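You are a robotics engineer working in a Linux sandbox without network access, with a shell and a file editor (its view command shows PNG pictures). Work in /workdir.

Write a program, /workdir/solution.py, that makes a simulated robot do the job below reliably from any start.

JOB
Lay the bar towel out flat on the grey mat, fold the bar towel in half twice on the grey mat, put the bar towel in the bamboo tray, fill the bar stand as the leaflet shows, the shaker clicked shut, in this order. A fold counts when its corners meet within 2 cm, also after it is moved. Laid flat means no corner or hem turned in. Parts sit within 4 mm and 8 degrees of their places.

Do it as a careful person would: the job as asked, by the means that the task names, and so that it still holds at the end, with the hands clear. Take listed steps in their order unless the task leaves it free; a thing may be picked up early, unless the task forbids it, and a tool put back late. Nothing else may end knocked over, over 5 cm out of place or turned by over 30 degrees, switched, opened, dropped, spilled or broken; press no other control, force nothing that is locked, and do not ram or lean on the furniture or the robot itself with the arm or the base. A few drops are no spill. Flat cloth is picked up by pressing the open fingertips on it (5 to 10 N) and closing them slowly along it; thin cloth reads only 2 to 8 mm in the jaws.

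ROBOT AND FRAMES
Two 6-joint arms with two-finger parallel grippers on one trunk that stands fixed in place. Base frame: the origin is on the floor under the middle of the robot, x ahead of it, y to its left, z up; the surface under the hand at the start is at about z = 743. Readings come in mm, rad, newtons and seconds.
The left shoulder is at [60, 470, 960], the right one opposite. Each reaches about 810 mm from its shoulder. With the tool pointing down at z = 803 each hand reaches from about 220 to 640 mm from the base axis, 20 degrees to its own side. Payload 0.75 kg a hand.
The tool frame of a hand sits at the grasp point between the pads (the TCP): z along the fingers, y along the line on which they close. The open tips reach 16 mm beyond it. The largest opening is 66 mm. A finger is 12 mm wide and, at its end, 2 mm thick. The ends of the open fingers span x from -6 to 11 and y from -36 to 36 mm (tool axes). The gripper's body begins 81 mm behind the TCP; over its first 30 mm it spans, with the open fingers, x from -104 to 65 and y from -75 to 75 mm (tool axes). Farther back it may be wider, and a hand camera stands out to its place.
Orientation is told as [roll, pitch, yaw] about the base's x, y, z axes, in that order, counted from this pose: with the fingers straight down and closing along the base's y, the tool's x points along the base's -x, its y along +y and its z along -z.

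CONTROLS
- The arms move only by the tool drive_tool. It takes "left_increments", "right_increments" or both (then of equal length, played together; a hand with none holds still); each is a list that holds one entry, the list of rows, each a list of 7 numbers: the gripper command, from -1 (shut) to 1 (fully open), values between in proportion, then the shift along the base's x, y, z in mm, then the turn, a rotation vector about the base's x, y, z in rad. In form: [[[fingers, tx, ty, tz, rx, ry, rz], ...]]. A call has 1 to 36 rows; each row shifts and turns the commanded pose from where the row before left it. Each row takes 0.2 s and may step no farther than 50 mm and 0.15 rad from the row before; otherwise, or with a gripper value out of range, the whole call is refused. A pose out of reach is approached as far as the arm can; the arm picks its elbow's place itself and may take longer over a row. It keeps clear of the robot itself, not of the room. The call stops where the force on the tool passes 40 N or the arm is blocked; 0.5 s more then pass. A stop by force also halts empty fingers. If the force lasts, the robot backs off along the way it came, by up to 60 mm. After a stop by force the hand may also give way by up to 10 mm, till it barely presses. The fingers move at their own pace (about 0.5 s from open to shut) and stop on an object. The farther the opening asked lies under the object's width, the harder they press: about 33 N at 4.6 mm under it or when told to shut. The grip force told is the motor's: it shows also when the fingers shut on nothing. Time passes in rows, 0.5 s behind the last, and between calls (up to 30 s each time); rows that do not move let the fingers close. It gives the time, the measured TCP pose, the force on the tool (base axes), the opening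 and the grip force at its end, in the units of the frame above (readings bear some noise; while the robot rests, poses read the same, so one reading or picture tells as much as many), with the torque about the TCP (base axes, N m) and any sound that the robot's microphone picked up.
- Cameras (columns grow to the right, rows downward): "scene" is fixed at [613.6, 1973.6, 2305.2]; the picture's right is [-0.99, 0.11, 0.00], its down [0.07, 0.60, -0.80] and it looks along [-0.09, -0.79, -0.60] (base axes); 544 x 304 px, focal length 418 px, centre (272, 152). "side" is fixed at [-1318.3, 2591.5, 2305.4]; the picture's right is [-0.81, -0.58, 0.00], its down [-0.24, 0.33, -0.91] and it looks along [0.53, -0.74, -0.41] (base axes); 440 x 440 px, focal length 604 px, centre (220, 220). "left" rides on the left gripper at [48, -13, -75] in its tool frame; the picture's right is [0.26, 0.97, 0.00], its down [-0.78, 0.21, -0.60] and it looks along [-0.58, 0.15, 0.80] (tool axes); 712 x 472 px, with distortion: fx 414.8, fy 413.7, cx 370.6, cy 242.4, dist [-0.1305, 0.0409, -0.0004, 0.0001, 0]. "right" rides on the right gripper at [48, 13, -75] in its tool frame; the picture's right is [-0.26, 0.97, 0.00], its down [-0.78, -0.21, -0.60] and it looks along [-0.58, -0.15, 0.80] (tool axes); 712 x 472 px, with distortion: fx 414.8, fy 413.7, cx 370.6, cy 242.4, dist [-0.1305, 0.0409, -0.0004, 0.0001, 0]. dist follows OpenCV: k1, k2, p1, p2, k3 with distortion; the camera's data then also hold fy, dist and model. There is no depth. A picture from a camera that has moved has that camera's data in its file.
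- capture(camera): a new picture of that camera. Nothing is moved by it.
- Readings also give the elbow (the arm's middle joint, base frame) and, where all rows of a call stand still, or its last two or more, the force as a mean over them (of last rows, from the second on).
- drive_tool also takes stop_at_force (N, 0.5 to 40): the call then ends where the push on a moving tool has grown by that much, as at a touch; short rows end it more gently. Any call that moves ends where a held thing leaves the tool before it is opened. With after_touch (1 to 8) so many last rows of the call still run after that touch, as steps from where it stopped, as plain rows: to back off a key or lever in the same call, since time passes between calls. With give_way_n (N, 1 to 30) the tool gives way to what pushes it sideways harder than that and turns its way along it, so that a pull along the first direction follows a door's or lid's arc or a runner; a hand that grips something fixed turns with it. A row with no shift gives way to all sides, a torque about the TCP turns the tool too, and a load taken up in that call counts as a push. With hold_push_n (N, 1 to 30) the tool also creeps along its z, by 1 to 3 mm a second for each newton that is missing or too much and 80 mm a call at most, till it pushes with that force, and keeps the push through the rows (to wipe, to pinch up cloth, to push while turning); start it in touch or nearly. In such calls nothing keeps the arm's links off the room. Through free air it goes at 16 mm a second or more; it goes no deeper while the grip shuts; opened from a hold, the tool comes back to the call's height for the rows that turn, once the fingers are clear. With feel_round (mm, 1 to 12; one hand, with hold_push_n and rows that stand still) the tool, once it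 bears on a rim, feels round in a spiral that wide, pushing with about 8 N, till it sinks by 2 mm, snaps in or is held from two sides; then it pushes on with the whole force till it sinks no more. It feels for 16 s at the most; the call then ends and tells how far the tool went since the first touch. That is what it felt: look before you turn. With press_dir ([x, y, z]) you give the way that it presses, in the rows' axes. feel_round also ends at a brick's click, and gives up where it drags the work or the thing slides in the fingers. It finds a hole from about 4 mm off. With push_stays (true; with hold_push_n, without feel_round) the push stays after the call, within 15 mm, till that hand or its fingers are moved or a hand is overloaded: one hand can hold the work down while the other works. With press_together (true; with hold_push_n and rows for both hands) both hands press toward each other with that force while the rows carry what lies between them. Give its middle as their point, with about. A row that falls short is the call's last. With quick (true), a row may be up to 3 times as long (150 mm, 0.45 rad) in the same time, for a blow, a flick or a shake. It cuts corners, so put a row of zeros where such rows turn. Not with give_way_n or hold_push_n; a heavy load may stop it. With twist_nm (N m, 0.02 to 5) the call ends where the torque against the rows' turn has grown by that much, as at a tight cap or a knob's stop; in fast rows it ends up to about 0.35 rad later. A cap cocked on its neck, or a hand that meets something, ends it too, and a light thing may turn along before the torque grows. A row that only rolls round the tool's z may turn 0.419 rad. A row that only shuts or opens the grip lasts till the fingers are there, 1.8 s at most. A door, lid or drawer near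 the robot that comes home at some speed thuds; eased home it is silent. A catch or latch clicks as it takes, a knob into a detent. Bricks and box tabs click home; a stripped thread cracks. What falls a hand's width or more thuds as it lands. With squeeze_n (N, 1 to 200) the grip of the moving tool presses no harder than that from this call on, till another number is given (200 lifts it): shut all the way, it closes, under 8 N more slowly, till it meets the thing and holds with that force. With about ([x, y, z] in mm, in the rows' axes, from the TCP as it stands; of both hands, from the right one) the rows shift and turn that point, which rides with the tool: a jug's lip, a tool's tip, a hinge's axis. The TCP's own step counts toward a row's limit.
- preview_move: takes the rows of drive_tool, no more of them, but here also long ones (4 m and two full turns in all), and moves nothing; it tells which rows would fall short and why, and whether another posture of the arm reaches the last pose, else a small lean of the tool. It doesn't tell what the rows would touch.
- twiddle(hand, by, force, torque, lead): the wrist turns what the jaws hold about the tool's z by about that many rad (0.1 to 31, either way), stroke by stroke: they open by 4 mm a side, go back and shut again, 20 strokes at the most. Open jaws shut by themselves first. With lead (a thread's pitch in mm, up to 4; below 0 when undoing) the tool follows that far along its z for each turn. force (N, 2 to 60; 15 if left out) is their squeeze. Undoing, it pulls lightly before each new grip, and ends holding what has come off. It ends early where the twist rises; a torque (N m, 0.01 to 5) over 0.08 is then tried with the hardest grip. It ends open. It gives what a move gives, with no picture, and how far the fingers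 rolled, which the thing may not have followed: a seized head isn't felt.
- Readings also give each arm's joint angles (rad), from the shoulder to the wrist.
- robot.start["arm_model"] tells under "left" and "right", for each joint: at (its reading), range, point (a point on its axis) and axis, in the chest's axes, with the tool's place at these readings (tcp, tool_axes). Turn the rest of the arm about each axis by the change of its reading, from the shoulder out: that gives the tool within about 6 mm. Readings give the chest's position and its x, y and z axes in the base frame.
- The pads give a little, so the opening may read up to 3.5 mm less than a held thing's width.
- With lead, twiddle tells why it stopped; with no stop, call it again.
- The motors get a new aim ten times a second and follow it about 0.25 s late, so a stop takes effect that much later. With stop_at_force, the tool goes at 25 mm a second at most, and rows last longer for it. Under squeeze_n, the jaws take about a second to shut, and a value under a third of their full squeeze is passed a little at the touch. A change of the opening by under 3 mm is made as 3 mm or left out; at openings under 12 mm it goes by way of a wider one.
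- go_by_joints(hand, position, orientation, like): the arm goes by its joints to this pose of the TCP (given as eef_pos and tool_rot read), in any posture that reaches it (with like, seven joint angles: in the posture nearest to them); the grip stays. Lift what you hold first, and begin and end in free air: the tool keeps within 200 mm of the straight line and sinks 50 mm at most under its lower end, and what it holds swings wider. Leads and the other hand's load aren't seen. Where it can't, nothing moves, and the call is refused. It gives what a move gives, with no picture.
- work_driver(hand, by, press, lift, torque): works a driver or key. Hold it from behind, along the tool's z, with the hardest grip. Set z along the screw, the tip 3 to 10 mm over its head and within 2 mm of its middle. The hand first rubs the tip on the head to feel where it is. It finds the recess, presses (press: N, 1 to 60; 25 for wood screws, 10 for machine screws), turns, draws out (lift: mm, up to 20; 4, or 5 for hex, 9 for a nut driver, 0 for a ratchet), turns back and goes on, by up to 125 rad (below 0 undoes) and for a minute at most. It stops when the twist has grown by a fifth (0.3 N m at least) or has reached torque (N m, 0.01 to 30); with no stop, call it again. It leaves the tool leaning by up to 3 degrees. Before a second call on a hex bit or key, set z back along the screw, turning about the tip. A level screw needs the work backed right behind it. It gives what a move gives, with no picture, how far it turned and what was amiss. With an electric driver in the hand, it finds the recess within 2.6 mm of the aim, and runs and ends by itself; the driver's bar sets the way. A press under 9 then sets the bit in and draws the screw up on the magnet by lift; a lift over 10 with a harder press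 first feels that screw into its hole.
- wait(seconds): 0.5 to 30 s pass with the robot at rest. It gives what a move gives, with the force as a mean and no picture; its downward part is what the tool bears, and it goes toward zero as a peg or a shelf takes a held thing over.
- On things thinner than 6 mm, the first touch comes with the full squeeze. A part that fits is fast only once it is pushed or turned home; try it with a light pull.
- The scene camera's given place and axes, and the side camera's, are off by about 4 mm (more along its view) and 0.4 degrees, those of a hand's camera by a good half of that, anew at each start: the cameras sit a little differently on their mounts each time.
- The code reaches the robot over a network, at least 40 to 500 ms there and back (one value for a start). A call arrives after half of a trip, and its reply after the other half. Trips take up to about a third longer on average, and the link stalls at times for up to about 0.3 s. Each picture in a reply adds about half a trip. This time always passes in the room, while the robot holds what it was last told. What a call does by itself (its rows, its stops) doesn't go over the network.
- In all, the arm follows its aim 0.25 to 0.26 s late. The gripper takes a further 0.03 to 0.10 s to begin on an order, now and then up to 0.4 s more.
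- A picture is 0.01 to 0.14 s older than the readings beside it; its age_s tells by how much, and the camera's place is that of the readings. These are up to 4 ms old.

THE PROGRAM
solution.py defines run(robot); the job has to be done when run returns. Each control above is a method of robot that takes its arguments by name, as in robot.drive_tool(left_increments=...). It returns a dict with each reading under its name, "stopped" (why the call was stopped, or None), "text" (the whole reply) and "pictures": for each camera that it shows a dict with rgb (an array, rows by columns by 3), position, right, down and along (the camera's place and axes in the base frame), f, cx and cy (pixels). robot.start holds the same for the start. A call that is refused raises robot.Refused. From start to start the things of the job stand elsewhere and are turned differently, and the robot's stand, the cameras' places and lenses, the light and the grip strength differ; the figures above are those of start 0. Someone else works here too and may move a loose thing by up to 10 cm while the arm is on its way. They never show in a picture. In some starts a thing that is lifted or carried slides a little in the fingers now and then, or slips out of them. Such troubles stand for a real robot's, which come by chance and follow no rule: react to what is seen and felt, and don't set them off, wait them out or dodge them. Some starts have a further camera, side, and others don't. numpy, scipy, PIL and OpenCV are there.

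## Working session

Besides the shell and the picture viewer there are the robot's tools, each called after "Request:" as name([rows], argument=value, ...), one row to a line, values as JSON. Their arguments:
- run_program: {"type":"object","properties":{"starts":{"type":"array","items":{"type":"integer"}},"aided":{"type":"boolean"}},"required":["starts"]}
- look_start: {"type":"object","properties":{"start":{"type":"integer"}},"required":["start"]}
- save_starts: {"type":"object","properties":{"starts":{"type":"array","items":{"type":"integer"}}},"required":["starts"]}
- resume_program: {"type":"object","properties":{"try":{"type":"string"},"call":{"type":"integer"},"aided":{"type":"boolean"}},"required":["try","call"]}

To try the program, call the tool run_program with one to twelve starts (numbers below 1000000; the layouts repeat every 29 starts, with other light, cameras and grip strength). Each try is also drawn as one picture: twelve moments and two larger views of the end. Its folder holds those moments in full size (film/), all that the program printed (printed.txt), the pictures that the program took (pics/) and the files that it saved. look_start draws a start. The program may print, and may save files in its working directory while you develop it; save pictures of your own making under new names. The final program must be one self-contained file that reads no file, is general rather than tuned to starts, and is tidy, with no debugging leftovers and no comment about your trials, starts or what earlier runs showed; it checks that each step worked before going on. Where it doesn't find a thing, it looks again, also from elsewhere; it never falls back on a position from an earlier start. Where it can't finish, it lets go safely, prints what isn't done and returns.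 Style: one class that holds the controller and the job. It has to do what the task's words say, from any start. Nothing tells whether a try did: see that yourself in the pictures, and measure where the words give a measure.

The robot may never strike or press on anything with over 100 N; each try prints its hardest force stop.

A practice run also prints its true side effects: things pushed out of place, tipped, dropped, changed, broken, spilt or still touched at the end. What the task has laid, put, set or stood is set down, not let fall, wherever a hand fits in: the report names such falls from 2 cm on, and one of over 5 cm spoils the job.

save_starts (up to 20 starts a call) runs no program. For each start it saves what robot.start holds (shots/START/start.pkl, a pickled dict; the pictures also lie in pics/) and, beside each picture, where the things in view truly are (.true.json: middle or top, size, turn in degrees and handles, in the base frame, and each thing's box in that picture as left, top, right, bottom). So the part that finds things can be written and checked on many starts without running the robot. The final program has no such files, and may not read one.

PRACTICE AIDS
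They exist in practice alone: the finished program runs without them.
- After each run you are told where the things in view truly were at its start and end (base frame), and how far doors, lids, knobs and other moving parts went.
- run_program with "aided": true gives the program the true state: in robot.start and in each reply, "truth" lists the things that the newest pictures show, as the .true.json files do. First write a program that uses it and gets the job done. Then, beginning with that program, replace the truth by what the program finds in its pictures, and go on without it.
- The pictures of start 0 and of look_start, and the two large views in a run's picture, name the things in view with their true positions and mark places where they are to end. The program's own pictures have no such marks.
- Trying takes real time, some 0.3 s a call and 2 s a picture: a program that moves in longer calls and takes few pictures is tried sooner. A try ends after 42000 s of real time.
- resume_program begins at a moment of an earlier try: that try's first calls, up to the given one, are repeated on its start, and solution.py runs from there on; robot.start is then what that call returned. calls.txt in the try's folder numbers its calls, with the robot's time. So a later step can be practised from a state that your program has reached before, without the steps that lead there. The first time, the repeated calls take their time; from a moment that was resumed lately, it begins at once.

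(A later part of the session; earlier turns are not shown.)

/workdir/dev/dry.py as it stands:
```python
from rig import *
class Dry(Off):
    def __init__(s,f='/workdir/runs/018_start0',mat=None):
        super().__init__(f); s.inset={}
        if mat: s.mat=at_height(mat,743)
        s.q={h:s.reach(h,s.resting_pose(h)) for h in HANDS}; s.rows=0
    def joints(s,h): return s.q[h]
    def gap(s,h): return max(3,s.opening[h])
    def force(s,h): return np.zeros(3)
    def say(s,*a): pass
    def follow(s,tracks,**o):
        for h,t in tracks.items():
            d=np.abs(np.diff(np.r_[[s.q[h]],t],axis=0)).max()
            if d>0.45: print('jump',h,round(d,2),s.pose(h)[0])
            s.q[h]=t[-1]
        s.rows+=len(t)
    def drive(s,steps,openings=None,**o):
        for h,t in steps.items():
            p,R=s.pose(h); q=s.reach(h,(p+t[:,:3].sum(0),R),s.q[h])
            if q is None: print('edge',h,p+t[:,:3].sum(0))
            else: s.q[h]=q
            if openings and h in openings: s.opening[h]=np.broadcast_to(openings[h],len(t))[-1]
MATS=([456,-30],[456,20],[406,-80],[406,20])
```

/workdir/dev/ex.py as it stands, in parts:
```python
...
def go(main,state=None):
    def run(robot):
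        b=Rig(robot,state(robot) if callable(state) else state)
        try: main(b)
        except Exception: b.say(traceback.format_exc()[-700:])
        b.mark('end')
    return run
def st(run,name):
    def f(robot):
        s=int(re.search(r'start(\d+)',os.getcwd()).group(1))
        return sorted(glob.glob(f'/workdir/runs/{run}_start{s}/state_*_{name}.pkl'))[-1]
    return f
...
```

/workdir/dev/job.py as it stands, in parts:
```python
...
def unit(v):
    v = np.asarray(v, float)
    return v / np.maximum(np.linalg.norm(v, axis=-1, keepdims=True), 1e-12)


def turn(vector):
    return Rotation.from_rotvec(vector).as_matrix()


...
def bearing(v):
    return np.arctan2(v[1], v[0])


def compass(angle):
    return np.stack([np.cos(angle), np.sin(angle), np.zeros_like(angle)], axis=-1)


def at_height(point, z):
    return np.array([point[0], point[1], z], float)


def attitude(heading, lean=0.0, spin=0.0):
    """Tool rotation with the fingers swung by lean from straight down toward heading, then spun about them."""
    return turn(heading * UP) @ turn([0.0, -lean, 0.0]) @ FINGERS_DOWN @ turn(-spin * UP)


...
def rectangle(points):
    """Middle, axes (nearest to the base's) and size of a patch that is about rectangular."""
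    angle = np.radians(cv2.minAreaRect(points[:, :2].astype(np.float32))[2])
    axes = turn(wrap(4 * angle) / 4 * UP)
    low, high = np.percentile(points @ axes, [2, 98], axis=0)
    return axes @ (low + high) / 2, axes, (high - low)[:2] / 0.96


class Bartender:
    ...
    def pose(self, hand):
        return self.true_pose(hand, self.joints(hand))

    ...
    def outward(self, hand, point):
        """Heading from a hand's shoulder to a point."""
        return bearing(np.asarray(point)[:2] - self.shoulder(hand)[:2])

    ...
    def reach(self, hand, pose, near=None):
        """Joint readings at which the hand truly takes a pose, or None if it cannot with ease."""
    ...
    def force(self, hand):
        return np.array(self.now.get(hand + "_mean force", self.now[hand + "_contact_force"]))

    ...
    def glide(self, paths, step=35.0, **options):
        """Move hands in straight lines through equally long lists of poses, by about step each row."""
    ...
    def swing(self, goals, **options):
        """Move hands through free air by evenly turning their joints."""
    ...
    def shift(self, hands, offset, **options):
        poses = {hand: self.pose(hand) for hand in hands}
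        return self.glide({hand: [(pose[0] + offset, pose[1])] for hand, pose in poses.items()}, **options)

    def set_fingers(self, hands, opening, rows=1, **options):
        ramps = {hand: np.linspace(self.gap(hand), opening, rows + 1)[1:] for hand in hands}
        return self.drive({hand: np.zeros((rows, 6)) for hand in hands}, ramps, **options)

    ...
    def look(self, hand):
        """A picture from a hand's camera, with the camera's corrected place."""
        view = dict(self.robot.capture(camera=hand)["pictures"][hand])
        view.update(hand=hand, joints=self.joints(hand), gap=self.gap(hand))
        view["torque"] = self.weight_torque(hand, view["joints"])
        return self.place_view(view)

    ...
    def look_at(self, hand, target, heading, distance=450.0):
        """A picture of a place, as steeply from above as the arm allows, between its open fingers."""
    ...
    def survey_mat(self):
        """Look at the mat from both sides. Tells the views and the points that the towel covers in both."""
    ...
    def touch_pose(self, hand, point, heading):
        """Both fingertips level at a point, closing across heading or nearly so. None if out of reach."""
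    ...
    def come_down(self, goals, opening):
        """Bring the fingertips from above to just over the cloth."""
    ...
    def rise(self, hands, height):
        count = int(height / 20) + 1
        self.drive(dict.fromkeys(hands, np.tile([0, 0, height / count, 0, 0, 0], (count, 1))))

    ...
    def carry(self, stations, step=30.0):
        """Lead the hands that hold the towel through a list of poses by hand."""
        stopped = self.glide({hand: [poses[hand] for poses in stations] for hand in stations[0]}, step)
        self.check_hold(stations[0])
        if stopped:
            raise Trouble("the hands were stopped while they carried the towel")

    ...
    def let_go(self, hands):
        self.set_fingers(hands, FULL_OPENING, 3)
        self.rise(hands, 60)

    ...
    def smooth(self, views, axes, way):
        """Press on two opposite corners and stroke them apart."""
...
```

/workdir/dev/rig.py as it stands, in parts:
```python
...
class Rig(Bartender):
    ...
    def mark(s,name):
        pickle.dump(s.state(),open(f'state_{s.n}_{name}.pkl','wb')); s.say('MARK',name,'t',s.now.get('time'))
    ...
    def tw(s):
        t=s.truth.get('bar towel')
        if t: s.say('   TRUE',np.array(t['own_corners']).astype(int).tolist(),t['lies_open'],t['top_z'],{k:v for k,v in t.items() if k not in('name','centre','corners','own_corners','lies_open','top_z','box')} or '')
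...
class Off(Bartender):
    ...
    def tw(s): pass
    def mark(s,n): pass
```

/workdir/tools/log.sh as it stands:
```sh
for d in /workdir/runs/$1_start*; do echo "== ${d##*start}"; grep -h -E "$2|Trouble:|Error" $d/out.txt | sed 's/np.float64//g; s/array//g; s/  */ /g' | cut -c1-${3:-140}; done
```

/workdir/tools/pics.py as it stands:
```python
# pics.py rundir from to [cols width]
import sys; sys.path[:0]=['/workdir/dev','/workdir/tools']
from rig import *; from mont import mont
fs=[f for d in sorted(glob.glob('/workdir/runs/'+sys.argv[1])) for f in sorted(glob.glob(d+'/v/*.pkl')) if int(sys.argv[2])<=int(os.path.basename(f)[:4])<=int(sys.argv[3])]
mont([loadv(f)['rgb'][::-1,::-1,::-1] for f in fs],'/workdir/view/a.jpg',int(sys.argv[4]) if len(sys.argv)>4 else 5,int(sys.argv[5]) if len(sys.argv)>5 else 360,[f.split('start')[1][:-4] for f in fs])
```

```bash
cd /workdir; sed -i "s/        if v\['axes'\]\[2,2\]>-0.5: continue/        if v['axes'][2,2]>-0.5 or (v['hand']=='right' and os.path.exists(os.path.dirname(v['file'])+'\/%04d_left.pkl'%(v['n']-1))): continue/" tools/tw.py; python3 tools/tw.py '021_start*' 65 300 8 240; bash tools/log.sh 021 'RECT|down|pinch|flap|end len|taut'
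```

```text
52 0.1455221176147461
== 0
[64] pinch {'right': 2.4}
[70] end len 396.26 score 0.57 stripes [-0.6 0.8 0. ]
[75] pinch {'left': 2.4}
[77] taut 371.73 372
[82] flap left [ 1.6 -1.1]
[87] pinch {'right': 2.4}
[89] taut 343.33 346.0
[90] down 0 342.49 [ 5.8 -4.1 -1.3] [6.5 1. 6.5]
[95] RECT laid [-10.7 -7.6 1. ] -0.08 [224.4 362.8] 79045
[103] RECT s1 [-15.6 -18.7 1. ] -0.08 [229.1 366.7] 82587
[111] RECT s2 [-12.7 -11.9 1. ] -0.09 [224.1 368. ] 82102
[116] pinch {'left': 2.4, 'right': 4.0}
[118] taut 311.5 314.2
[119] down -1 307.96 [-2.9 0.1 9.2] [-3.5 -2.6 2.6]
[124] RECT again [-3.5 -5.4 1. ] 0.01 [259. 355.9] 89021
[132] RECT s1 [-1.8 3. 1. ] 0.04 [261.1 363.8] 90818
[140] RECT s2 [-4.8 5.5 1. ] 0.05 [259.4 368.5] 92490
== 15
[64] pinch {'right': 3.4}
[70] end len 382.35 score -0.92 stripes [-0.5 0.8 0. ]
[76] end len 391.71 score -0.9 stripes [-0.8 0.6 0. ]
[82] end len 388.66 score 0.79 stripes [1. 0.3 0. ]
[87] pinch {'left': 3.2}
[89] taut 369.14 372
[94] flap left [ 1.2 -0.2 -3.1 -0.9]
[99] pinch {'right': 2.4}
[101] taut 344.67 346.0
[102] down 1 344.25 [-5.5 5.2 6.1] [-1.9 -3.1 3.7]
[107] RECT laid [-56. -20.4 1. ] 0.01 [154.5 330.1] 39521
 self.come_down(goals, 0)
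 File "/workdir/dev/job.py", line 738, in come_down
job.Trouble: the towel is out of reach
== 2
[64] pinch {'right': 2.6}
[70] end len 385.13 score 0.74 stripes [-0.4 0.9 0. ]
[75] pinch {'left': 2.9}
[77] taut 368.53 372
[82] flap left [ 1.6 -0.8]
[87] pinch {'right': 2.4}
[89] taut 343.86 346.0
[90] down -1 341.98 [ 3.7 -2.7 1.6] [4.9 2.4 2.2]
[95] RECT laid [-18.4 -16.8 1. ] 0.0 [240.6 366.7] 88446
[103] RECT s1 [-22.3 -25.4 1. ] -0.01 [229.4 371.9] 85072
[111] RECT s2 [-17. -23.6 1. ] 0.01 [237.1 370.9] 87917
[116] pinch {'left': 3.1, 'right': 2.4}
[118] taut 344.26 346.0
[119] down 0 338.49 [-4.3 4. 8.2] [-3.2 -1. 4.1]
[124] RECT again [ -3.4 -16.3 1. ] 0.0 [246.9 367.7] 88593
[132] RECT s1 [ -8.6 -14.3 1. ] 0.03 [253.1 369.9] 90179
[140] RECT s2 [-10.9 -9.3 1. ] 0.0 [241.7 361.5] 85321
== 4
[64] pinch {'right': 2.8}
[70] end len 384.52 score 0.7 stripes [-0.3 0.9 0. ]
[75] pinch {'left': 2.8}
[77] taut 367.99 372
[82] flap left [ 1.5 -1.1]
[87] pinch {'right': 2.8}
[89] taut 340.47 346.0
[90] down 0 338.83 [ 1.6 -1.9 3. ] [0.9 1.3 6.3]
[95] RECT laid [-23.9 -9.7 1. ] 0.02 [231.8 362.9] 83057
[103] RECT s1 [-22.5 -9.4 1. ] 0.03 [230.1 363.5] 83409
[111] RECT s2 [-19.4 -8.7 1. ] 0.02 [237.5 367.6] 86141
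[116] pinch {'left': 2.2, 'right': 3.1}
[118] taut 342.28 346.0
[119] down -1 337.62 [1. 1.9 8.1] [-3.3 -0.5 4.4]
[124] RECT again [ -0.2 -19. 1. ] -0.01 [262.4 371.7] 94567
[132] RECT s1 [ -5.3 -17.2 1. ] -0.02 [263.5 371.5] 96750
[140] RECT s2 [ -8.8 -18.3 1. ] -0.03 [271.7 367.5] 99770
[145] pinch {'left': 2.2, 'right': 2.2}
[151] RECT f1 [-52.7 -17.9 1. ] 0.0 [134.3 364.5] 48676
[157] pinch {'right': 2.5}
[163] RECT f2 [-69.8 -52.6 1. ] 0.12 [117.8 233.9] 25702
== 7
[64] pinch {'right': 2.6}
[70] end len 408.95 score 0.76 stripes [-0.6 0.8 0. ]
[75] pinch {'left': 2.9}
[77] taut 369.99 372
[82] flap left [ 1.6 -0.8]
[87] pinch {'right': 2.9}
[89] taut 343.36 346.0
[90] down -1 343.28 [ 3.1 -2.9 0.7] [7.1 1.4 9.9]
[95] RECT laid [-17.2 -19.6 1. ] 0.0 [244.8 368.8] 90131
[103] RECT s1 [-11.6 -17.3 1. ] -0.03 [232.2 364.7] 84136
[111] RECT s2 [-12.4 -24.8 1. ] -0.01 [235.9 369.9] 87184
[117] pinch {'left': 2.9, 'right': 2.9}
[119] taut 343.26 346.0
[120] down 0 338.51 [0.7 2.3 8. ] [-4.1 -0.2 4.2]
[125] RECT again [-11.1 -15.3 1. ] 0.04 [253.4 371. ] 85382
[133] RECT s1 [-19.9 -12. 1. ] 0.03 [256.1 370.8] 90730
[141] RECT s2 [-17.7 -13.3 1. ] 0.04 [257.7 371. ] 92552
== 9
[64] pinch {'right': 2.6}
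[70] end len 397.8 score -0.01 stripes [-0.5 0.9 0. ]
[76] end len 398.9 score -0.43 stripes [-0.4 0.9 0. ]
[82] end len 403.08 score -0.77 stripes [-0.4 0.9 0. ]
[88] end len 406.01 score -0.99 stripes [-0.4 0.9 0. ]
[93] pinch {'left': 3.2}
[95] taut 369.24 372
[100] flap left [ 1.3 -1.1]
[105] pinch {'right': 2.2}
[107] taut 308.86 314.2
[108] down 0 311.17 [ 8.5 -6.9 0.8] [3.5 1.8 0. ]
[113] RECT laid [-38.3 -25.1 1. ] 0.03 [231.3 353.7] 80241
[121] RECT s1 [-40.2 -37.8 1. ] -0.01 [232.3 357.1] 82039
[129] RECT s2 [-36.1 -26. 1. ] -0.01 [235.6 364.6] 84934
[134] pinch {'left': 2.9, 'right': 2.6}
[136] taut 313.91 314.2
[137] down -1 314.09 [-7. 4.5 6.2] [-4.9 -1.7 4.8]
[142] RECT again [ 11.3 -40.7 1. ] -0.09 [244.5 352.5] 82300
[150] RECT s1 [ 3.8 -36.2 1. ] -0.07 [268.5 364.6] 97048
[158] RECT s2 [ 1. -39.6 1. ] -0.04 [267.1 364. ] 97200
[163] pinch {'left': 2.9, 'right': 2.2}
[169] RECT f1 [-47. -21.3 1. ] 0.02 [134.4 355.4] 45748
[175] pinch {'right': 1.9}
[181] RECT f2 [-93.2 -68.8 1. ] -0.35 [209.7 163.8] 25446
```

View /workdir/view/a.jpg

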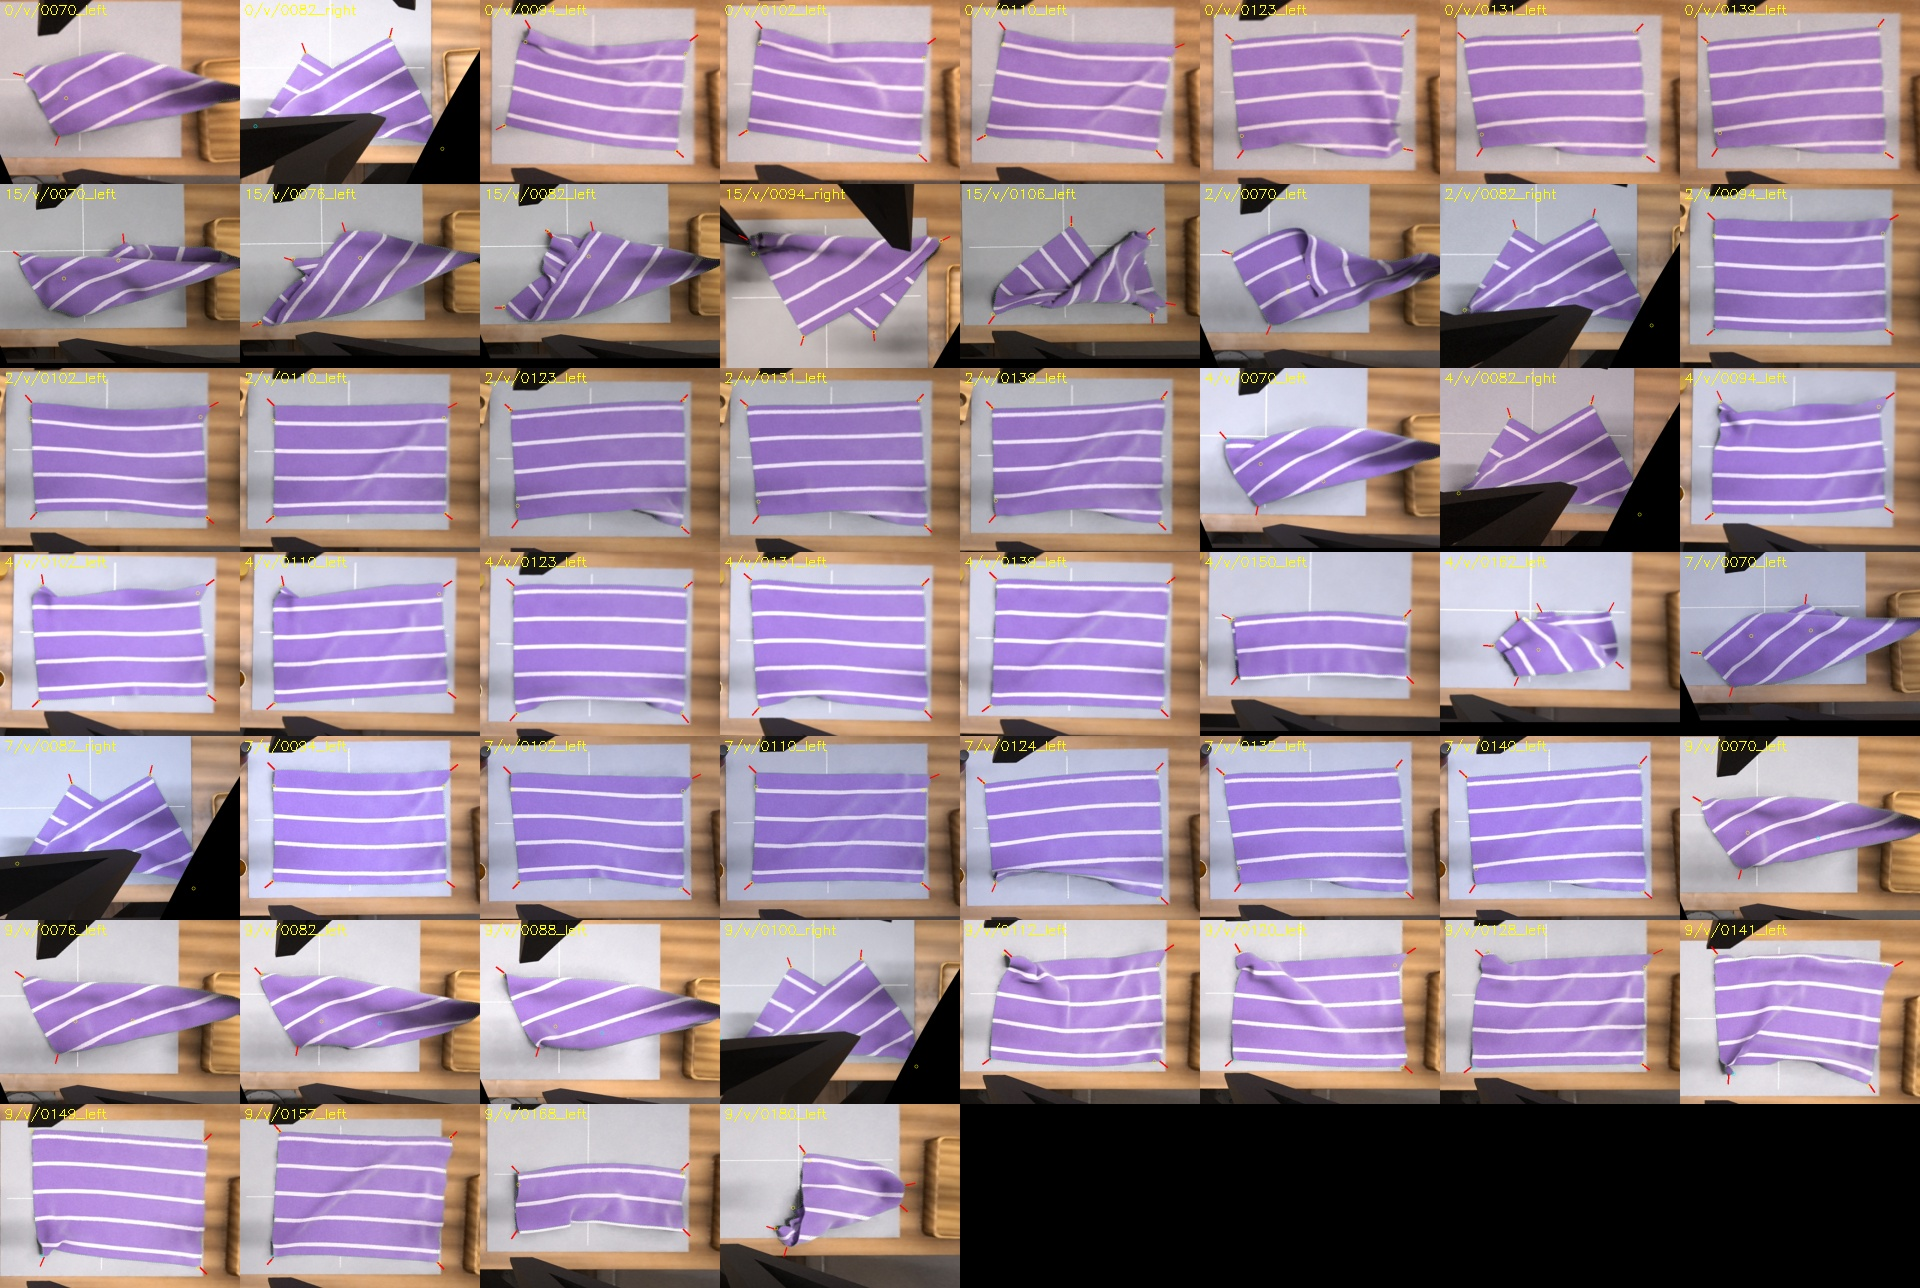

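```bash
cd /workdir
grep -B1 "RECT f1\|RECT s2" runs/021_start{4,9}/out.txt | grep TRUE
cat >> dev/ex.py <<'E'
def sv(b,n):
    views,pts=b.survey_mat(); m,a,s=rectangle(pts); b.say('RECT',n,m-b.mat,bearing(a[:,0]),s,len(pts)); b.mark(n); return views,m,a,s
def peek(b,h,target,heading,d=300):
    v=b.look_at(h,target,heading,d); b.tw(); return v
def edge_pinch(b,h,edge,inward,bite=36,w=50,roll=0.05,push=8,layers=2):
    side=np.sign(inward[1]); heading=bearing(inward)-side*np.pi/2
    point=at_height(edge+(bite-w/2)*inward,744.5)
    p,R=b.touch_pose(h,point,heading); T=turn(roll*np.cross(inward,UP))
    b.come_down({h:(point+T@(p-point),T@R)},w)
    ramp=np.r_[[w]*4,np.arange(w-8,2,-8),0,0]
    rows=np.outer(-np.diff(ramp,prepend=w)/2,np.r_[inward,0,0,0])
    if b.drive({h:rows},{h:ramp},hold_push_n=push,press_dir=[0,0,-1]): b.say('resend'); b.set_fingers([h],0,3)
    b.say('edge',b.gap(h),b.tip(h)-edge)
E
cat > solution.py <<'E'
import sys; sys.path.insert(0,'/workdir/dev')
from ex import *
def main(b):
    views,m,a,s=sv(b,'f1')
    R=m-a[:,1]*s[1]/2; L=m+a[:,1]*s[1]/2
    edge_pinch(b,'right',R,a[:,1])
    p,rot=b.pose('right'); t=b.tip('right')
    def at(y,z): return {'right':(at_height(m+y*a[:,1],744+z)+p-t,rot)}
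    b.carry([at(-140,30),at(-110,70)],20); b.look('right'); b.look('left'); b.tw()
    b.carry([at(-50,110),at(20,110)],20); b.look('left'); b.tw()
    b.swing({'left':(np.array([330,400,1080]),attitude(-1.4,0.2))})
    b.carry([at(90,70),at(140,25),at(148,8)],20); b.look('right'); b.tw()
    b.let_go(['right']); b.look('right')
    sv(b,'f2')
run=go(main,st('021','f1'))
E
```

```text
runs/021_start4/out.txt-[111]    TRUE [[252, 192, 744], [508, 180, 748], [491, -164, 744], [282, -185, 744]] 0.86 765.0 
runs/021_start4/out.txt-[140]    TRUE [[260, 192, 744], [533, 184, 746], [530, -194, 744], [257, -181, 744]] 1.0 757.0 
runs/021_start4/out.txt-[151]    TRUE [[401, 192, 744], [406, 187, 748], [414, -188, 744], [405, -186, 744]] 0.51 762.0 
runs/021_start9/out.txt-[129]    TRUE [[299, 135, 753], [550, 98, 744], [516, -241, 744], [304, -237, 744]] 0.84 772.0 
runs/021_start9/out.txt-[158]    TRUE [[326, 122, 753], [596, 104, 747], [584, -268, 745], [312, -242, 744]] 0.96 759.0 
runs/021_start9/out.txt-[169]    TRUE [[433, 121, 744], [458, 133, 760], [465, -236, 744], [456, -234, 744]] 0.48 764.0 
```

Request:
resume_program(try="021_start4", call=151, aided=true)

```text
start 4: the program ran to its end; ended at 286 s after 13 calls; force stops 0; side effects: bar towel is still touched; picture: runs/022_start4/film.png
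truly, at the start (base frame, mm): bar towel middle [574.0, -377.0, 762.0], its own corners [[602.0, -438.0, 741.0], [679.0, -386.0, 752.0], [619.0, -339.0, 783.0], [503.0, -465.0, 741.0]], 20% lying open; grey mat top [406.0, 20.0, 743.0], turned -90.0 degrees; towel tray top [351.0, -410.0, 746.0], turned -87.0 degrees; bamboo bar stand middle [532.0, 439.0, 755.0], turned -79.0 degrees; gold shaker tin middle [321.0, 516.0, 790.0], turned 97.0 degrees; gold jigger middle [304.0, 293.0, 777.0], turned -1.0 degrees; small bitters bottle middle [261.0, 349.0, 785.0], turned -117.0 degrees; wooden muddler middle [323.0, 364.0, 802.0], turned -93.0 degrees; gold strainer dome middle [423.0, 384.0, 764.0], turned 87.0 degrees; gold shaker cap middle [534.0, 273.0, 751.0], turned 31.0 degrees; bamboo tray middle [351.0, -410.0, 751.0], turned -87.0 degrees
truly, at the end (base frame, mm): bar towel middle [349.0, 46.0, 774.0], its own corners [[401.0, 192.0, 744.0], [410.0, 181.0, 749.0], [400.0, -2.0, 864.0], [390.0, 0.0, 845.0]], 30% lying open; grey mat top [406.0, 20.0, 743.0], turned -90.0 degrees; towel tray top [351.0, -410.0, 746.0], turned -87.0 degrees; bamboo bar stand middle [532.0, 439.0, 755.0], turned -79.0 degrees; gold shaker tin middle [321.0, 516.0, 790.0], turned 97.0 degrees; gold jigger middle [304.0, 293.0, 777.0], turned -1.0 degrees; small bitters bottle middle [261.0, 349.0, 785.0], turned -117.0 degrees; wooden muddler middle [323.0, 364.0, 802.0], turned -93.0 degrees; gold strainer dome middle [423.0, 384.0, 764.0], turned 87.0 degrees; gold shaker cap middle [534.0, 273.0, 751.0], turned 31.0 degrees; leaflet middle [745.0, 244.0, 873.0], turned -83.0 degrees
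```

```bash
cd /workdir; cat runs/022*/out.txt; python3 tools/pics.py '022*' 150 300 5 384
```

```text
[154]    TRUE [[401, 192, 744], [406, 187, 748], [414, -188, 744], [405, -186, 744]] 0.51 762.0 
[154] RECT f1 [-52.2 -18.8   1. ] 0.0 [134.8 366.7] 49095
[154] MARK f1 t 270.8
[158] edge 3.1 [ 5.7 32.   3.9]
[161]    TRUE [[401, 192, 744], [410, 181, 749], [382, -142, 808], [360, -151, 782]] 0.43 825.0 
[163]    TRUE [[401, 192, 744], [410, 181, 749], [402, -2, 864], [391, 0, 846]] 0.31 886.0 
[164] Traceback (most recent call last):
  File "/workdir/dev/ex.py", line 5, in run
    try: main(b)
         ~~~~^^^
  File "solution.py", line 12, in main
    b.carry([at(90,70),at(140,25),at(148,8)],20); b.look('right'); b.tw()
    ~~~~~~~^^^^^^^^^^^^^^^^^^^^^^^^^^^^^^^^^^^^^
  File "/workdir/dev/job.py", line 761, in carry
    stopped = self.glide({hand: [poses[hand] for poses in stations] for hand in stations[0]}, step)
  File "/workdir/dev/job.py", line 385, in glide
    raise Trouble(f"the {hand} hand cannot reach {np.round(pose[0])}")
job.Trouble: the right hand cannot reach [353.  70. 839.]

[164] MARK end t 286.3
```

View /workdir/view/a.jpg

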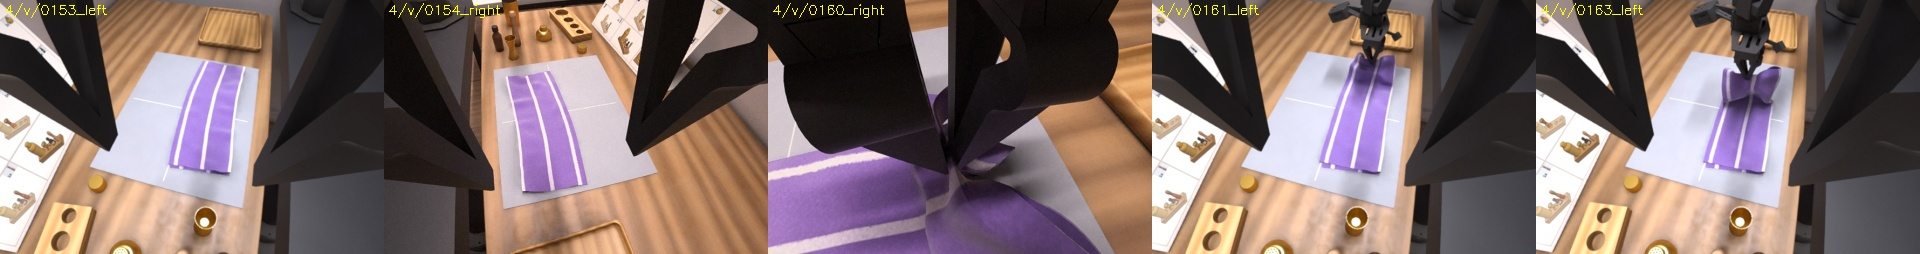

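```bash
cd /workdir && cat >> dev/ex.py <<'E'
def tipped(b,h,tip,rot):
    axis=np.cross(compass(b.outward(h,tip)),UP)*[1,0.0,1]
    for t in np.arange(0,1.2,0.04):
        R=turn(t*unit(axis))@rot; p=tip-R@TIP
        if b.reach(h,(p+10*UP,R)) is not None and b.reach(h,(p,R)) is not None: return p,R
def flip(b,m,a,end=148):
    p,rot=b.pose('right')
    def at(y,z): return {'right':tipped(b,'right',at_height(m+y*a[:,1],744+z),rot)}
    b.carry([at(-140,30),at(-110,70),at(-50,100),at(20,100),at(90,70),at(end-8,25),at(end,8)],20); b.look('right'); b.look('left'); b.tw()
E
cat > solution.py <<'E'
import sys; sys.path.insert(0,'/workdir/dev')
from ex import *
def main(b):
    views,m,a,s=sv(b,'f1')
    b.swing({'left':(np.array([480,380,930]),attitude(-2.1,0.1))})
    R=m-a[:,1]*s[1]/2
    edge_pinch(b,'right',R,a[:,1]); b.look('right')
    flip(b,m,a)
    b.let_go(['right']); b.look('right'); b.look('left')
    sv(b,'f2')
run=go(main,st('021','f1'))
E
```

```text
(no output)
```

Request:
resume_program(try="021_start4", call=151, aided=true)

```text
start 4: the program ran to its end; ended at 296 s after 19 calls; force stops 0; side effects: none; picture: runs/023_start4/film.png
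truly, at the start (base frame, mm): bar towel middle [574.0, -377.0, 762.0], its own corners [[602.0, -438.0, 741.0], [679.0, -386.0, 752.0], [619.0, -339.0, 783.0], [503.0, -465.0, 741.0]], 20% lying open; grey mat top [406.0, 20.0, 743.0], turned -90.0 degrees; towel tray top [351.0, -410.0, 746.0], turned -87.0 degrees; bamboo bar stand middle [532.0, 439.0, 755.0], turned -79.0 degrees; gold shaker tin middle [321.0, 516.0, 790.0], turned 97.0 degrees; gold jigger middle [304.0, 293.0, 777.0], turned -1.0 degrees; small bitters bottle middle [261.0, 349.0, 785.0], turned -117.0 degrees; wooden muddler middle [323.0, 364.0, 802.0], turned -93.0 degrees; gold strainer dome middle [423.0, 384.0, 764.0], turned 87.0 degrees; gold shaker cap middle [534.0, 273.0, 751.0], turned 31.0 degrees; bamboo tray middle [351.0, -410.0, 751.0], turned -87.0 degrees
truly, at the end (base frame, mm): bar towel middle [358.0, 70.0, 749.0], its own corners [[401.0, 192.0, 744.0], [407.0, 176.0, 750.0], [396.0, 180.0, 758.0], [428.0, -10.0, 745.0]], 30% lying open; grey mat top [406.0, 20.0, 743.0], turned -90.0 degrees; towel tray top [351.0, -410.0, 746.0], turned -87.0 degrees; bamboo bar stand middle [532.0, 439.0, 755.0], turned -79.0 degrees; gold shaker tin middle [321.0, 516.0, 790.0], turned 97.0 degrees; gold jigger middle [304.0, 293.0, 777.0], turned -1.0 degrees; small bitters bottle middle [261.0, 349.0, 785.0], turned -117.0 degrees; wooden muddler middle [323.0, 364.0, 802.0], turned -93.0 degrees; gold strainer dome middle [423.0, 384.0, 764.0], turned 87.0 degrees; gold shaker cap middle [534.0, 273.0, 751.0], turned 31.0 degrees; bamboo tray middle [351.0, -410.0, 751.0], turned -87.0 degrees
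```

```bash
cd /workdir; cat runs/023*/out.txt; python3 tools/pics.py '023*' 156 300 4 480
```

```text
[154]    TRUE [[401, 192, 744], [406, 187, 748], [414, -188, 744], [405, -186, 744]] 0.51 762.0 
[154] RECT f1 [-52.1 -19.2   1. ] 0.01 [133.8 366.1] 48848
[154] MARK f1 t 270.8
[159] edge 3.4 [ 2.8 28.1  2. ]
[163]    TRUE [[401, 192, 744], [411, 180, 748], [399, 133, 749], [426, -1, 750]] 0.3 768.0 
[170]    TRUE [[401, 192, 744], [407, 176, 750], [396, 180, 758], [428, -10, 745]] 0.3 771.0 
[170] RECT f2 [-50.9  56.8   1. ] 0.11 [133.4 216.2] 26786
[170] MARK f2 t 294.9
[170] MARK end t 294.9
```

View /workdir/view/a.jpg

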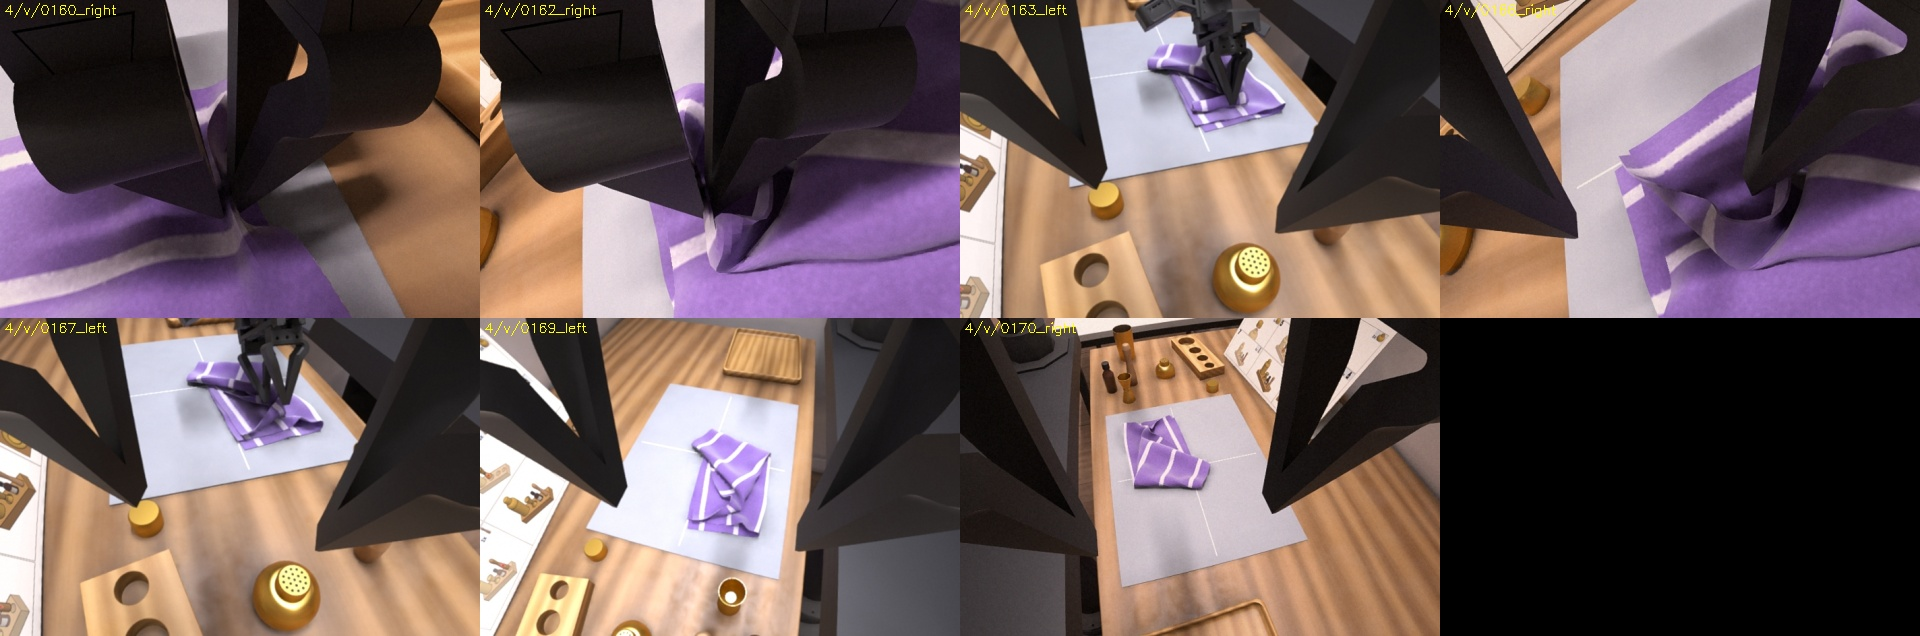

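```bash
cd /workdir && cat > solution.py <<'E'
import sys; sys.path.insert(0,'/workdir/dev')
from ex import *
def trial(b,pts,heading,w,push,st=10):
    g={h:b.touch_pose(h,at_height(p,745.5),heading*-SIDE[h]) for h,p in pts.items()}
    b.come_down(g,w)
    ramp=np.r_[[w]*7,np.arange(w-st,2,-st),0,0]
    r=b.drive(dict.fromkeys(g,np.zeros((len(ramp),6))),dict.fromkeys(g,ramp),hold_push_n=push,press_dir=[0,0,-1])
    if r: b.set_fingers(g,0,3)
    b.say('trial',heading,w,push,st,{h:(b.gap(h),round(b.tip(h)[2],1),b.force(h)[2]) for h in g},r)
    for h in g: b.look(h)
    ramp=np.r_[[0]*2,np.arange(10,w,10),w,w]
    b.drive(dict.fromkeys(g,np.zeros((len(ramp),6))),dict.fromkeys(g,ramp),hold_push_n=push,press_dir=[0,0,-1])
    b.rise(g,60)
def main(b):
    views,m,a,s=sv(b,'f1')
    P=lambda x,y:{h:m+a@[x,SIDE[h]*y,0] for h in HANDS}
    trial(b,P(0,170),np.pi/2,66,10,4)
    trial(b,P(0,170),np.pi/2,66,22,6)
    trial(b,P(0,170),np.pi/2,66,2,6)
    trial(b,P(0,125),0,66,14,4)
    sv(b,'x')
run=go(main,st('021','f1'))
E
```

```text
(no output)
```

Request:
resume_program(try="021_start4", call=151, aided=true)

```text
start 4: the program ran to its end; ended at 347 s after 40 calls; force stops 0; side effects: none; picture: runs/024_start4/film.png
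truly, at the start (base frame, mm): bar towel middle [574.0, -377.0, 762.0], its own corners [[602.0, -438.0, 741.0], [679.0, -386.0, 752.0], [619.0, -339.0, 783.0], [503.0, -465.0, 741.0]], 20% lying open; grey mat top [406.0, 20.0, 743.0], turned -90.0 degrees; towel tray top [351.0, -410.0, 746.0], turned -87.0 degrees; bamboo bar stand middle [532.0, 439.0, 755.0], turned -79.0 degrees; gold shaker tin middle [321.0, 516.0, 790.0], turned 97.0 degrees; gold jigger middle [304.0, 293.0, 777.0], turned -1.0 degrees; small bitters bottle middle [261.0, 349.0, 785.0], turned -117.0 degrees; wooden muddler middle [323.0, 364.0, 802.0], turned -93.0 degrees; gold strainer dome middle [423.0, 384.0, 764.0], turned 87.0 degrees; gold shaker cap middle [534.0, 273.0, 751.0], turned 31.0 degrees; bamboo tray middle [351.0, -410.0, 751.0], turned -87.0 degrees
truly, at the end (base frame, mm): bar towel middle [349.0, 0.0, 746.0], its own corners [[402.0, 192.0, 744.0], [408.0, 186.0, 748.0], [414.0, -177.0, 746.0], [406.0, -186.0, 744.0]], 49% lying open; grey mat top [406.0, 20.0, 743.0], turned -90.0 degrees; towel tray top [351.0, -410.0, 746.0], turned -87.0 degrees; bamboo bar stand middle [532.0, 439.0, 755.0], turned -79.0 degrees; gold shaker tin middle [321.0, 516.0, 790.0], turned 97.0 degrees; gold jigger middle [304.0, 293.0, 777.0], turned -1.0 degrees; small bitters bottle middle [261.0, 349.0, 785.0], turned -117.0 degrees; wooden muddler middle [323.0, 364.0, 802.0], turned -93.0 degrees; gold strainer dome middle [423.0, 384.0, 764.0], turned 87.0 degrees; gold shaker cap middle [534.0, 273.0, 751.0], turned 31.0 degrees; bamboo tray middle [351.0, -410.0, 751.0], turned -87.0 degrees
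```

```bash
cd /workdir; cat runs/024*/out.txt | sed 's/np.float64//g'; python3 tools/pics.py '024*' 156 300 4 480
```

```text
[154]    TRUE [[401, 192, 744], [406, 187, 748], [414, -188, 744], [405, -186, 744]] 0.51 762.0 
[154] RECT f1 [-52.5 -19.    1. ] 0.01 [134.  366.5] 48807
[154] MARK f1 t 270.8
[158] trial 1.57 66 10 4 {'left': (10.2, (746.1), (11.67)), 'right': (3.4, (746.2), (11.78))} None
[167] trial 1.57 66 22 6 {'left': (10.2, (746.3), (4.44)), 'right': (2.8, (746.4), (5.3))} stopped in row 9 (left hand): the held thing left the tool; the commanded pose is now the measured one
[175] trial 1.57 66 2 6 {'left': (2.5, (746.4), (4.22)), 'right': (2.8, (746.8), (4.12))} None
[184] trial 0 66 14 4 {'left': (1.9, (745.6), (3.11)), 'right': (1.9, (746.2), (2.79))} stopped in row 10 (left hand): the held thing left the tool; the commanded pose is now the measured one
[191]    TRUE [[402, 192, 744], [408, 186, 748], [414, -177, 746], [406, -186, 744]] 0.49 761.0 
[191] RECT x [-55.8 -17.7   1. ] 0.01 [131.6 365.2] 47742
[191] MARK x t 346.5
[191] MARK end t 346.5
```

View /workdir/view/a.jpg

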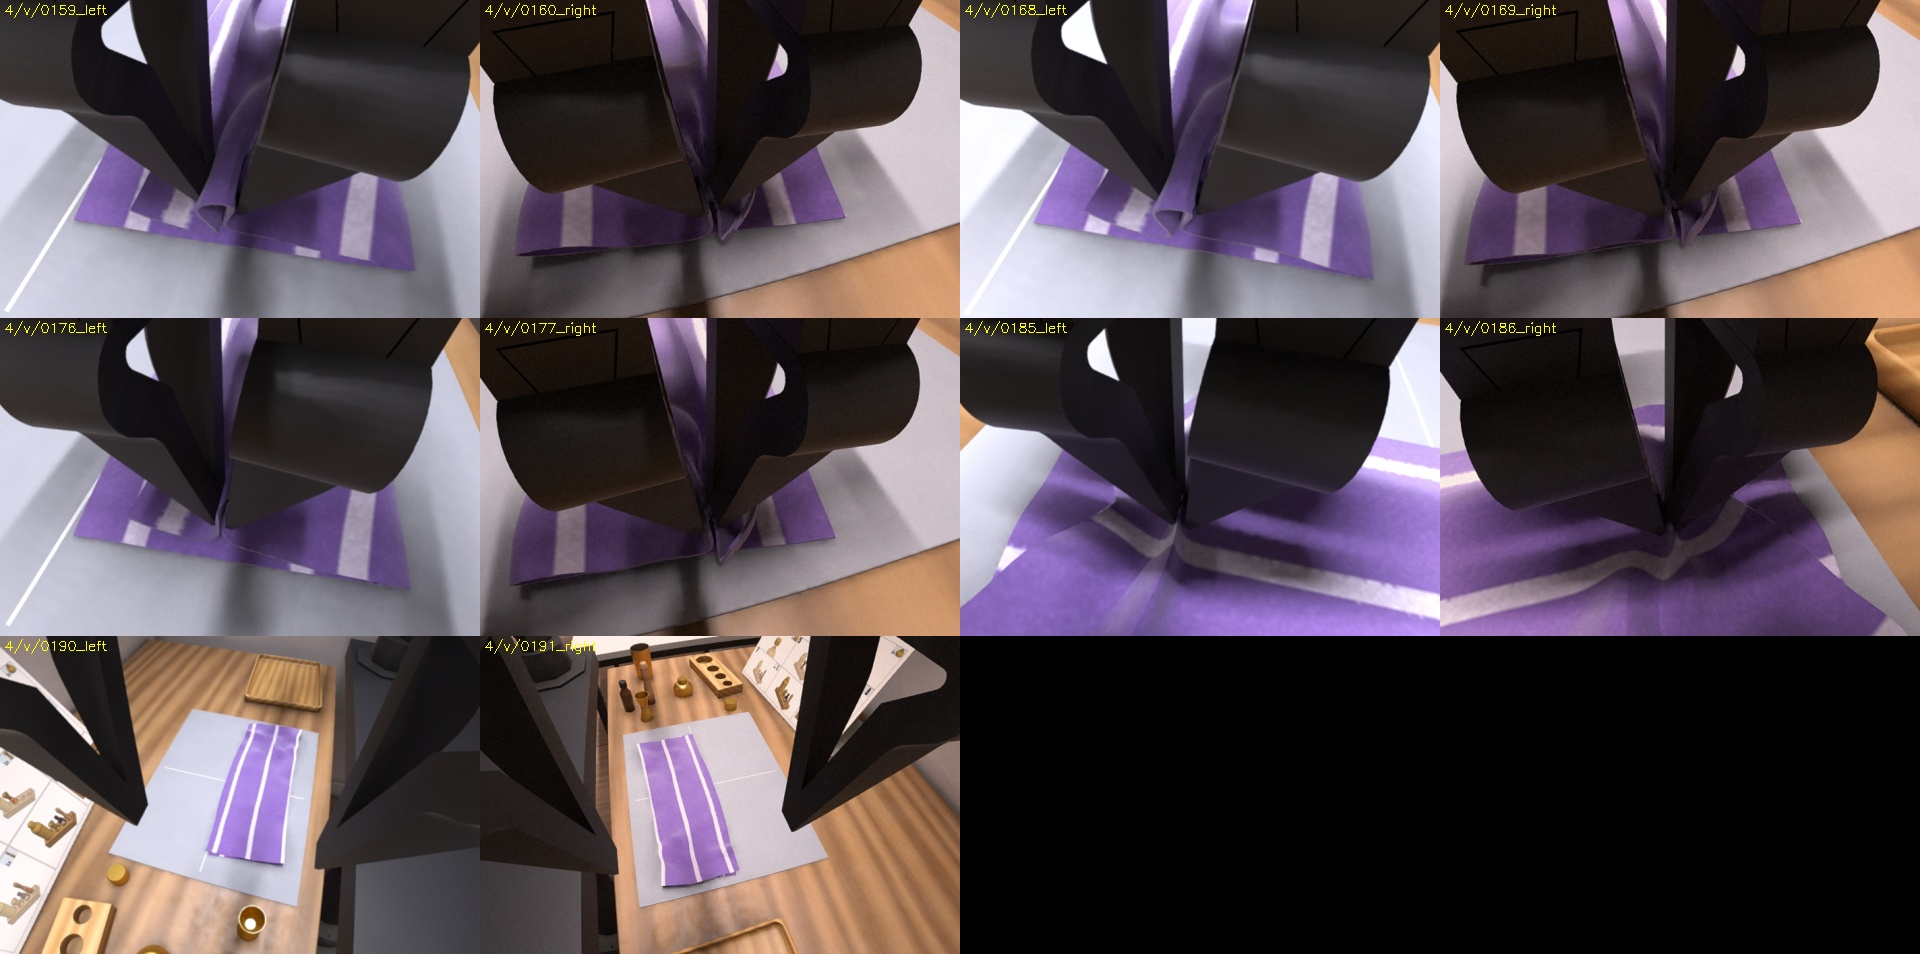

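```bash
cd /workdir
cat >> dev/ex.py <<'E'
def both_pinch(b,h,edge,inward,ell=22,w=50,stub=8,roll=0.025,push=7,follow=0.0):
    side=np.sign(inward[1]); heading=bearing(inward)-side*np.pi/2; ax=np.cross(inward,UP)
    def pose(c,r,z=745.5):
        point=at_height(edge+c*inward,z); p,R=b.touch_pose(h,point,heading); T=turn(r*ax); return point+T@(p-point),T@R
    b.come_down({h:pose(ell-w/2,-0.1,748)},w)
    back=stub+w-ell
    b.drive({h:np.outer([0]*4+[back/5]*5+[0],np.r_[inward,0,0,0])},hold_push_n=3,press_dir=[0,0,-1]); b.look(h)
    b.say('back',b.tip(h)-edge)
    b.glide({h:[pose(stub+w/2,roll,747)]}); b.look(h); b.say('level',b.tip(h)-edge,b.pose(h)[1][2,1]*100)
    ramp=np.r_[[w]*4,np.arange(w-8,2,-8),0,0]
    rows=np.outer(-np.diff(ramp,prepend=w)/2*follow,np.r_[inward,0,0,0])
    if b.drive({h:rows},{h:ramp},hold_push_n=push,press_dir=[0,0,-1]): b.say('resend'); b.set_fingers([h],0,3)
    b.say('both',b.gap(h),b.tip(h)-edge,b.pose(h)[1][2,1]*100)
E
cat > solution.py <<'E'
import sys; sys.path.insert(0,'/workdir/dev')
from ex import *
def main(b):
    views,m,a,s=sv(b,'f1')
    b.swing({'left':(np.array([480,380,930]),attitude(-2.1,0.1))})
    R=m-a[:,1]*187+a[:,0]*22
    both_pinch(b,'right',R,a[:,1]); b.look('right')
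    flip(b,m,a,157)
    b.set_fingers(['right'],20,2); b.shift(['right'],np.array([0,40,0]),step=10); b.rise(['right'],50); b.look('left')
    sv(b,'f2')
run=go(main,st('021','f1'))
E
```

```text
(no output)
```

Request:
resume_program(try="021_start4", call=151, aided=true)

```text
start 4: the program ran to its end; ended at 301 s after 17 calls; force stops 0; side effects: bar towel is still touched; picture: runs/025_start4/film.png
truly, at the start (base frame, mm): bar towel middle [574.0, -377.0, 762.0], its own corners [[602.0, -438.0, 741.0], [679.0, -386.0, 752.0], [619.0, -339.0, 783.0], [503.0, -465.0, 741.0]], 20% lying open; grey mat top [406.0, 20.0, 743.0], turned -90.0 degrees; towel tray top [351.0, -410.0, 746.0], turned -87.0 degrees; bamboo bar stand middle [532.0, 439.0, 755.0], turned -79.0 degrees; gold shaker tin middle [321.0, 516.0, 790.0], turned 97.0 degrees; gold jigger middle [304.0, 293.0, 777.0], turned -1.0 degrees; small bitters bottle middle [261.0, 349.0, 785.0], turned -117.0 degrees; wooden muddler middle [323.0, 364.0, 802.0], turned -93.0 degrees; gold strainer dome middle [423.0, 384.0, 764.0], turned 87.0 degrees; gold shaker cap middle [534.0, 273.0, 751.0], turned 31.0 degrees; bamboo tray middle [351.0, -410.0, 751.0], turned -87.0 degrees
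truly, at the end (base frame, mm): bar towel middle [355.0, 68.0, 749.0], its own corners [[401.0, 192.0, 744.0], [407.0, 186.0, 750.0], [380.0, 170.0, 753.0], [462.0, -4.0, 744.0]], 32% lying open; grey mat top [406.0, 20.0, 743.0], turned -90.0 degrees; towel tray top [351.0, -410.0, 746.0], turned -87.0 degrees; bamboo bar stand middle [532.0, 439.0, 755.0], turned -79.0 degrees; gold shaker tin middle [321.0, 516.0, 790.0], turned 97.0 degrees; gold jigger middle [304.0, 293.0, 777.0], turned -1.0 degrees; small bitters bottle middle [261.0, 349.0, 785.0], turned -117.0 degrees; wooden muddler middle [323.0, 364.0, 802.0], turned -93.0 degrees; gold strainer dome middle [423.0, 384.0, 764.0], turned 87.0 degrees; gold shaker cap middle [534.0, 273.0, 751.0], turned 31.0 degrees; leaflet middle [745.0, 244.0, 873.0], turned -83.0 degrees
```

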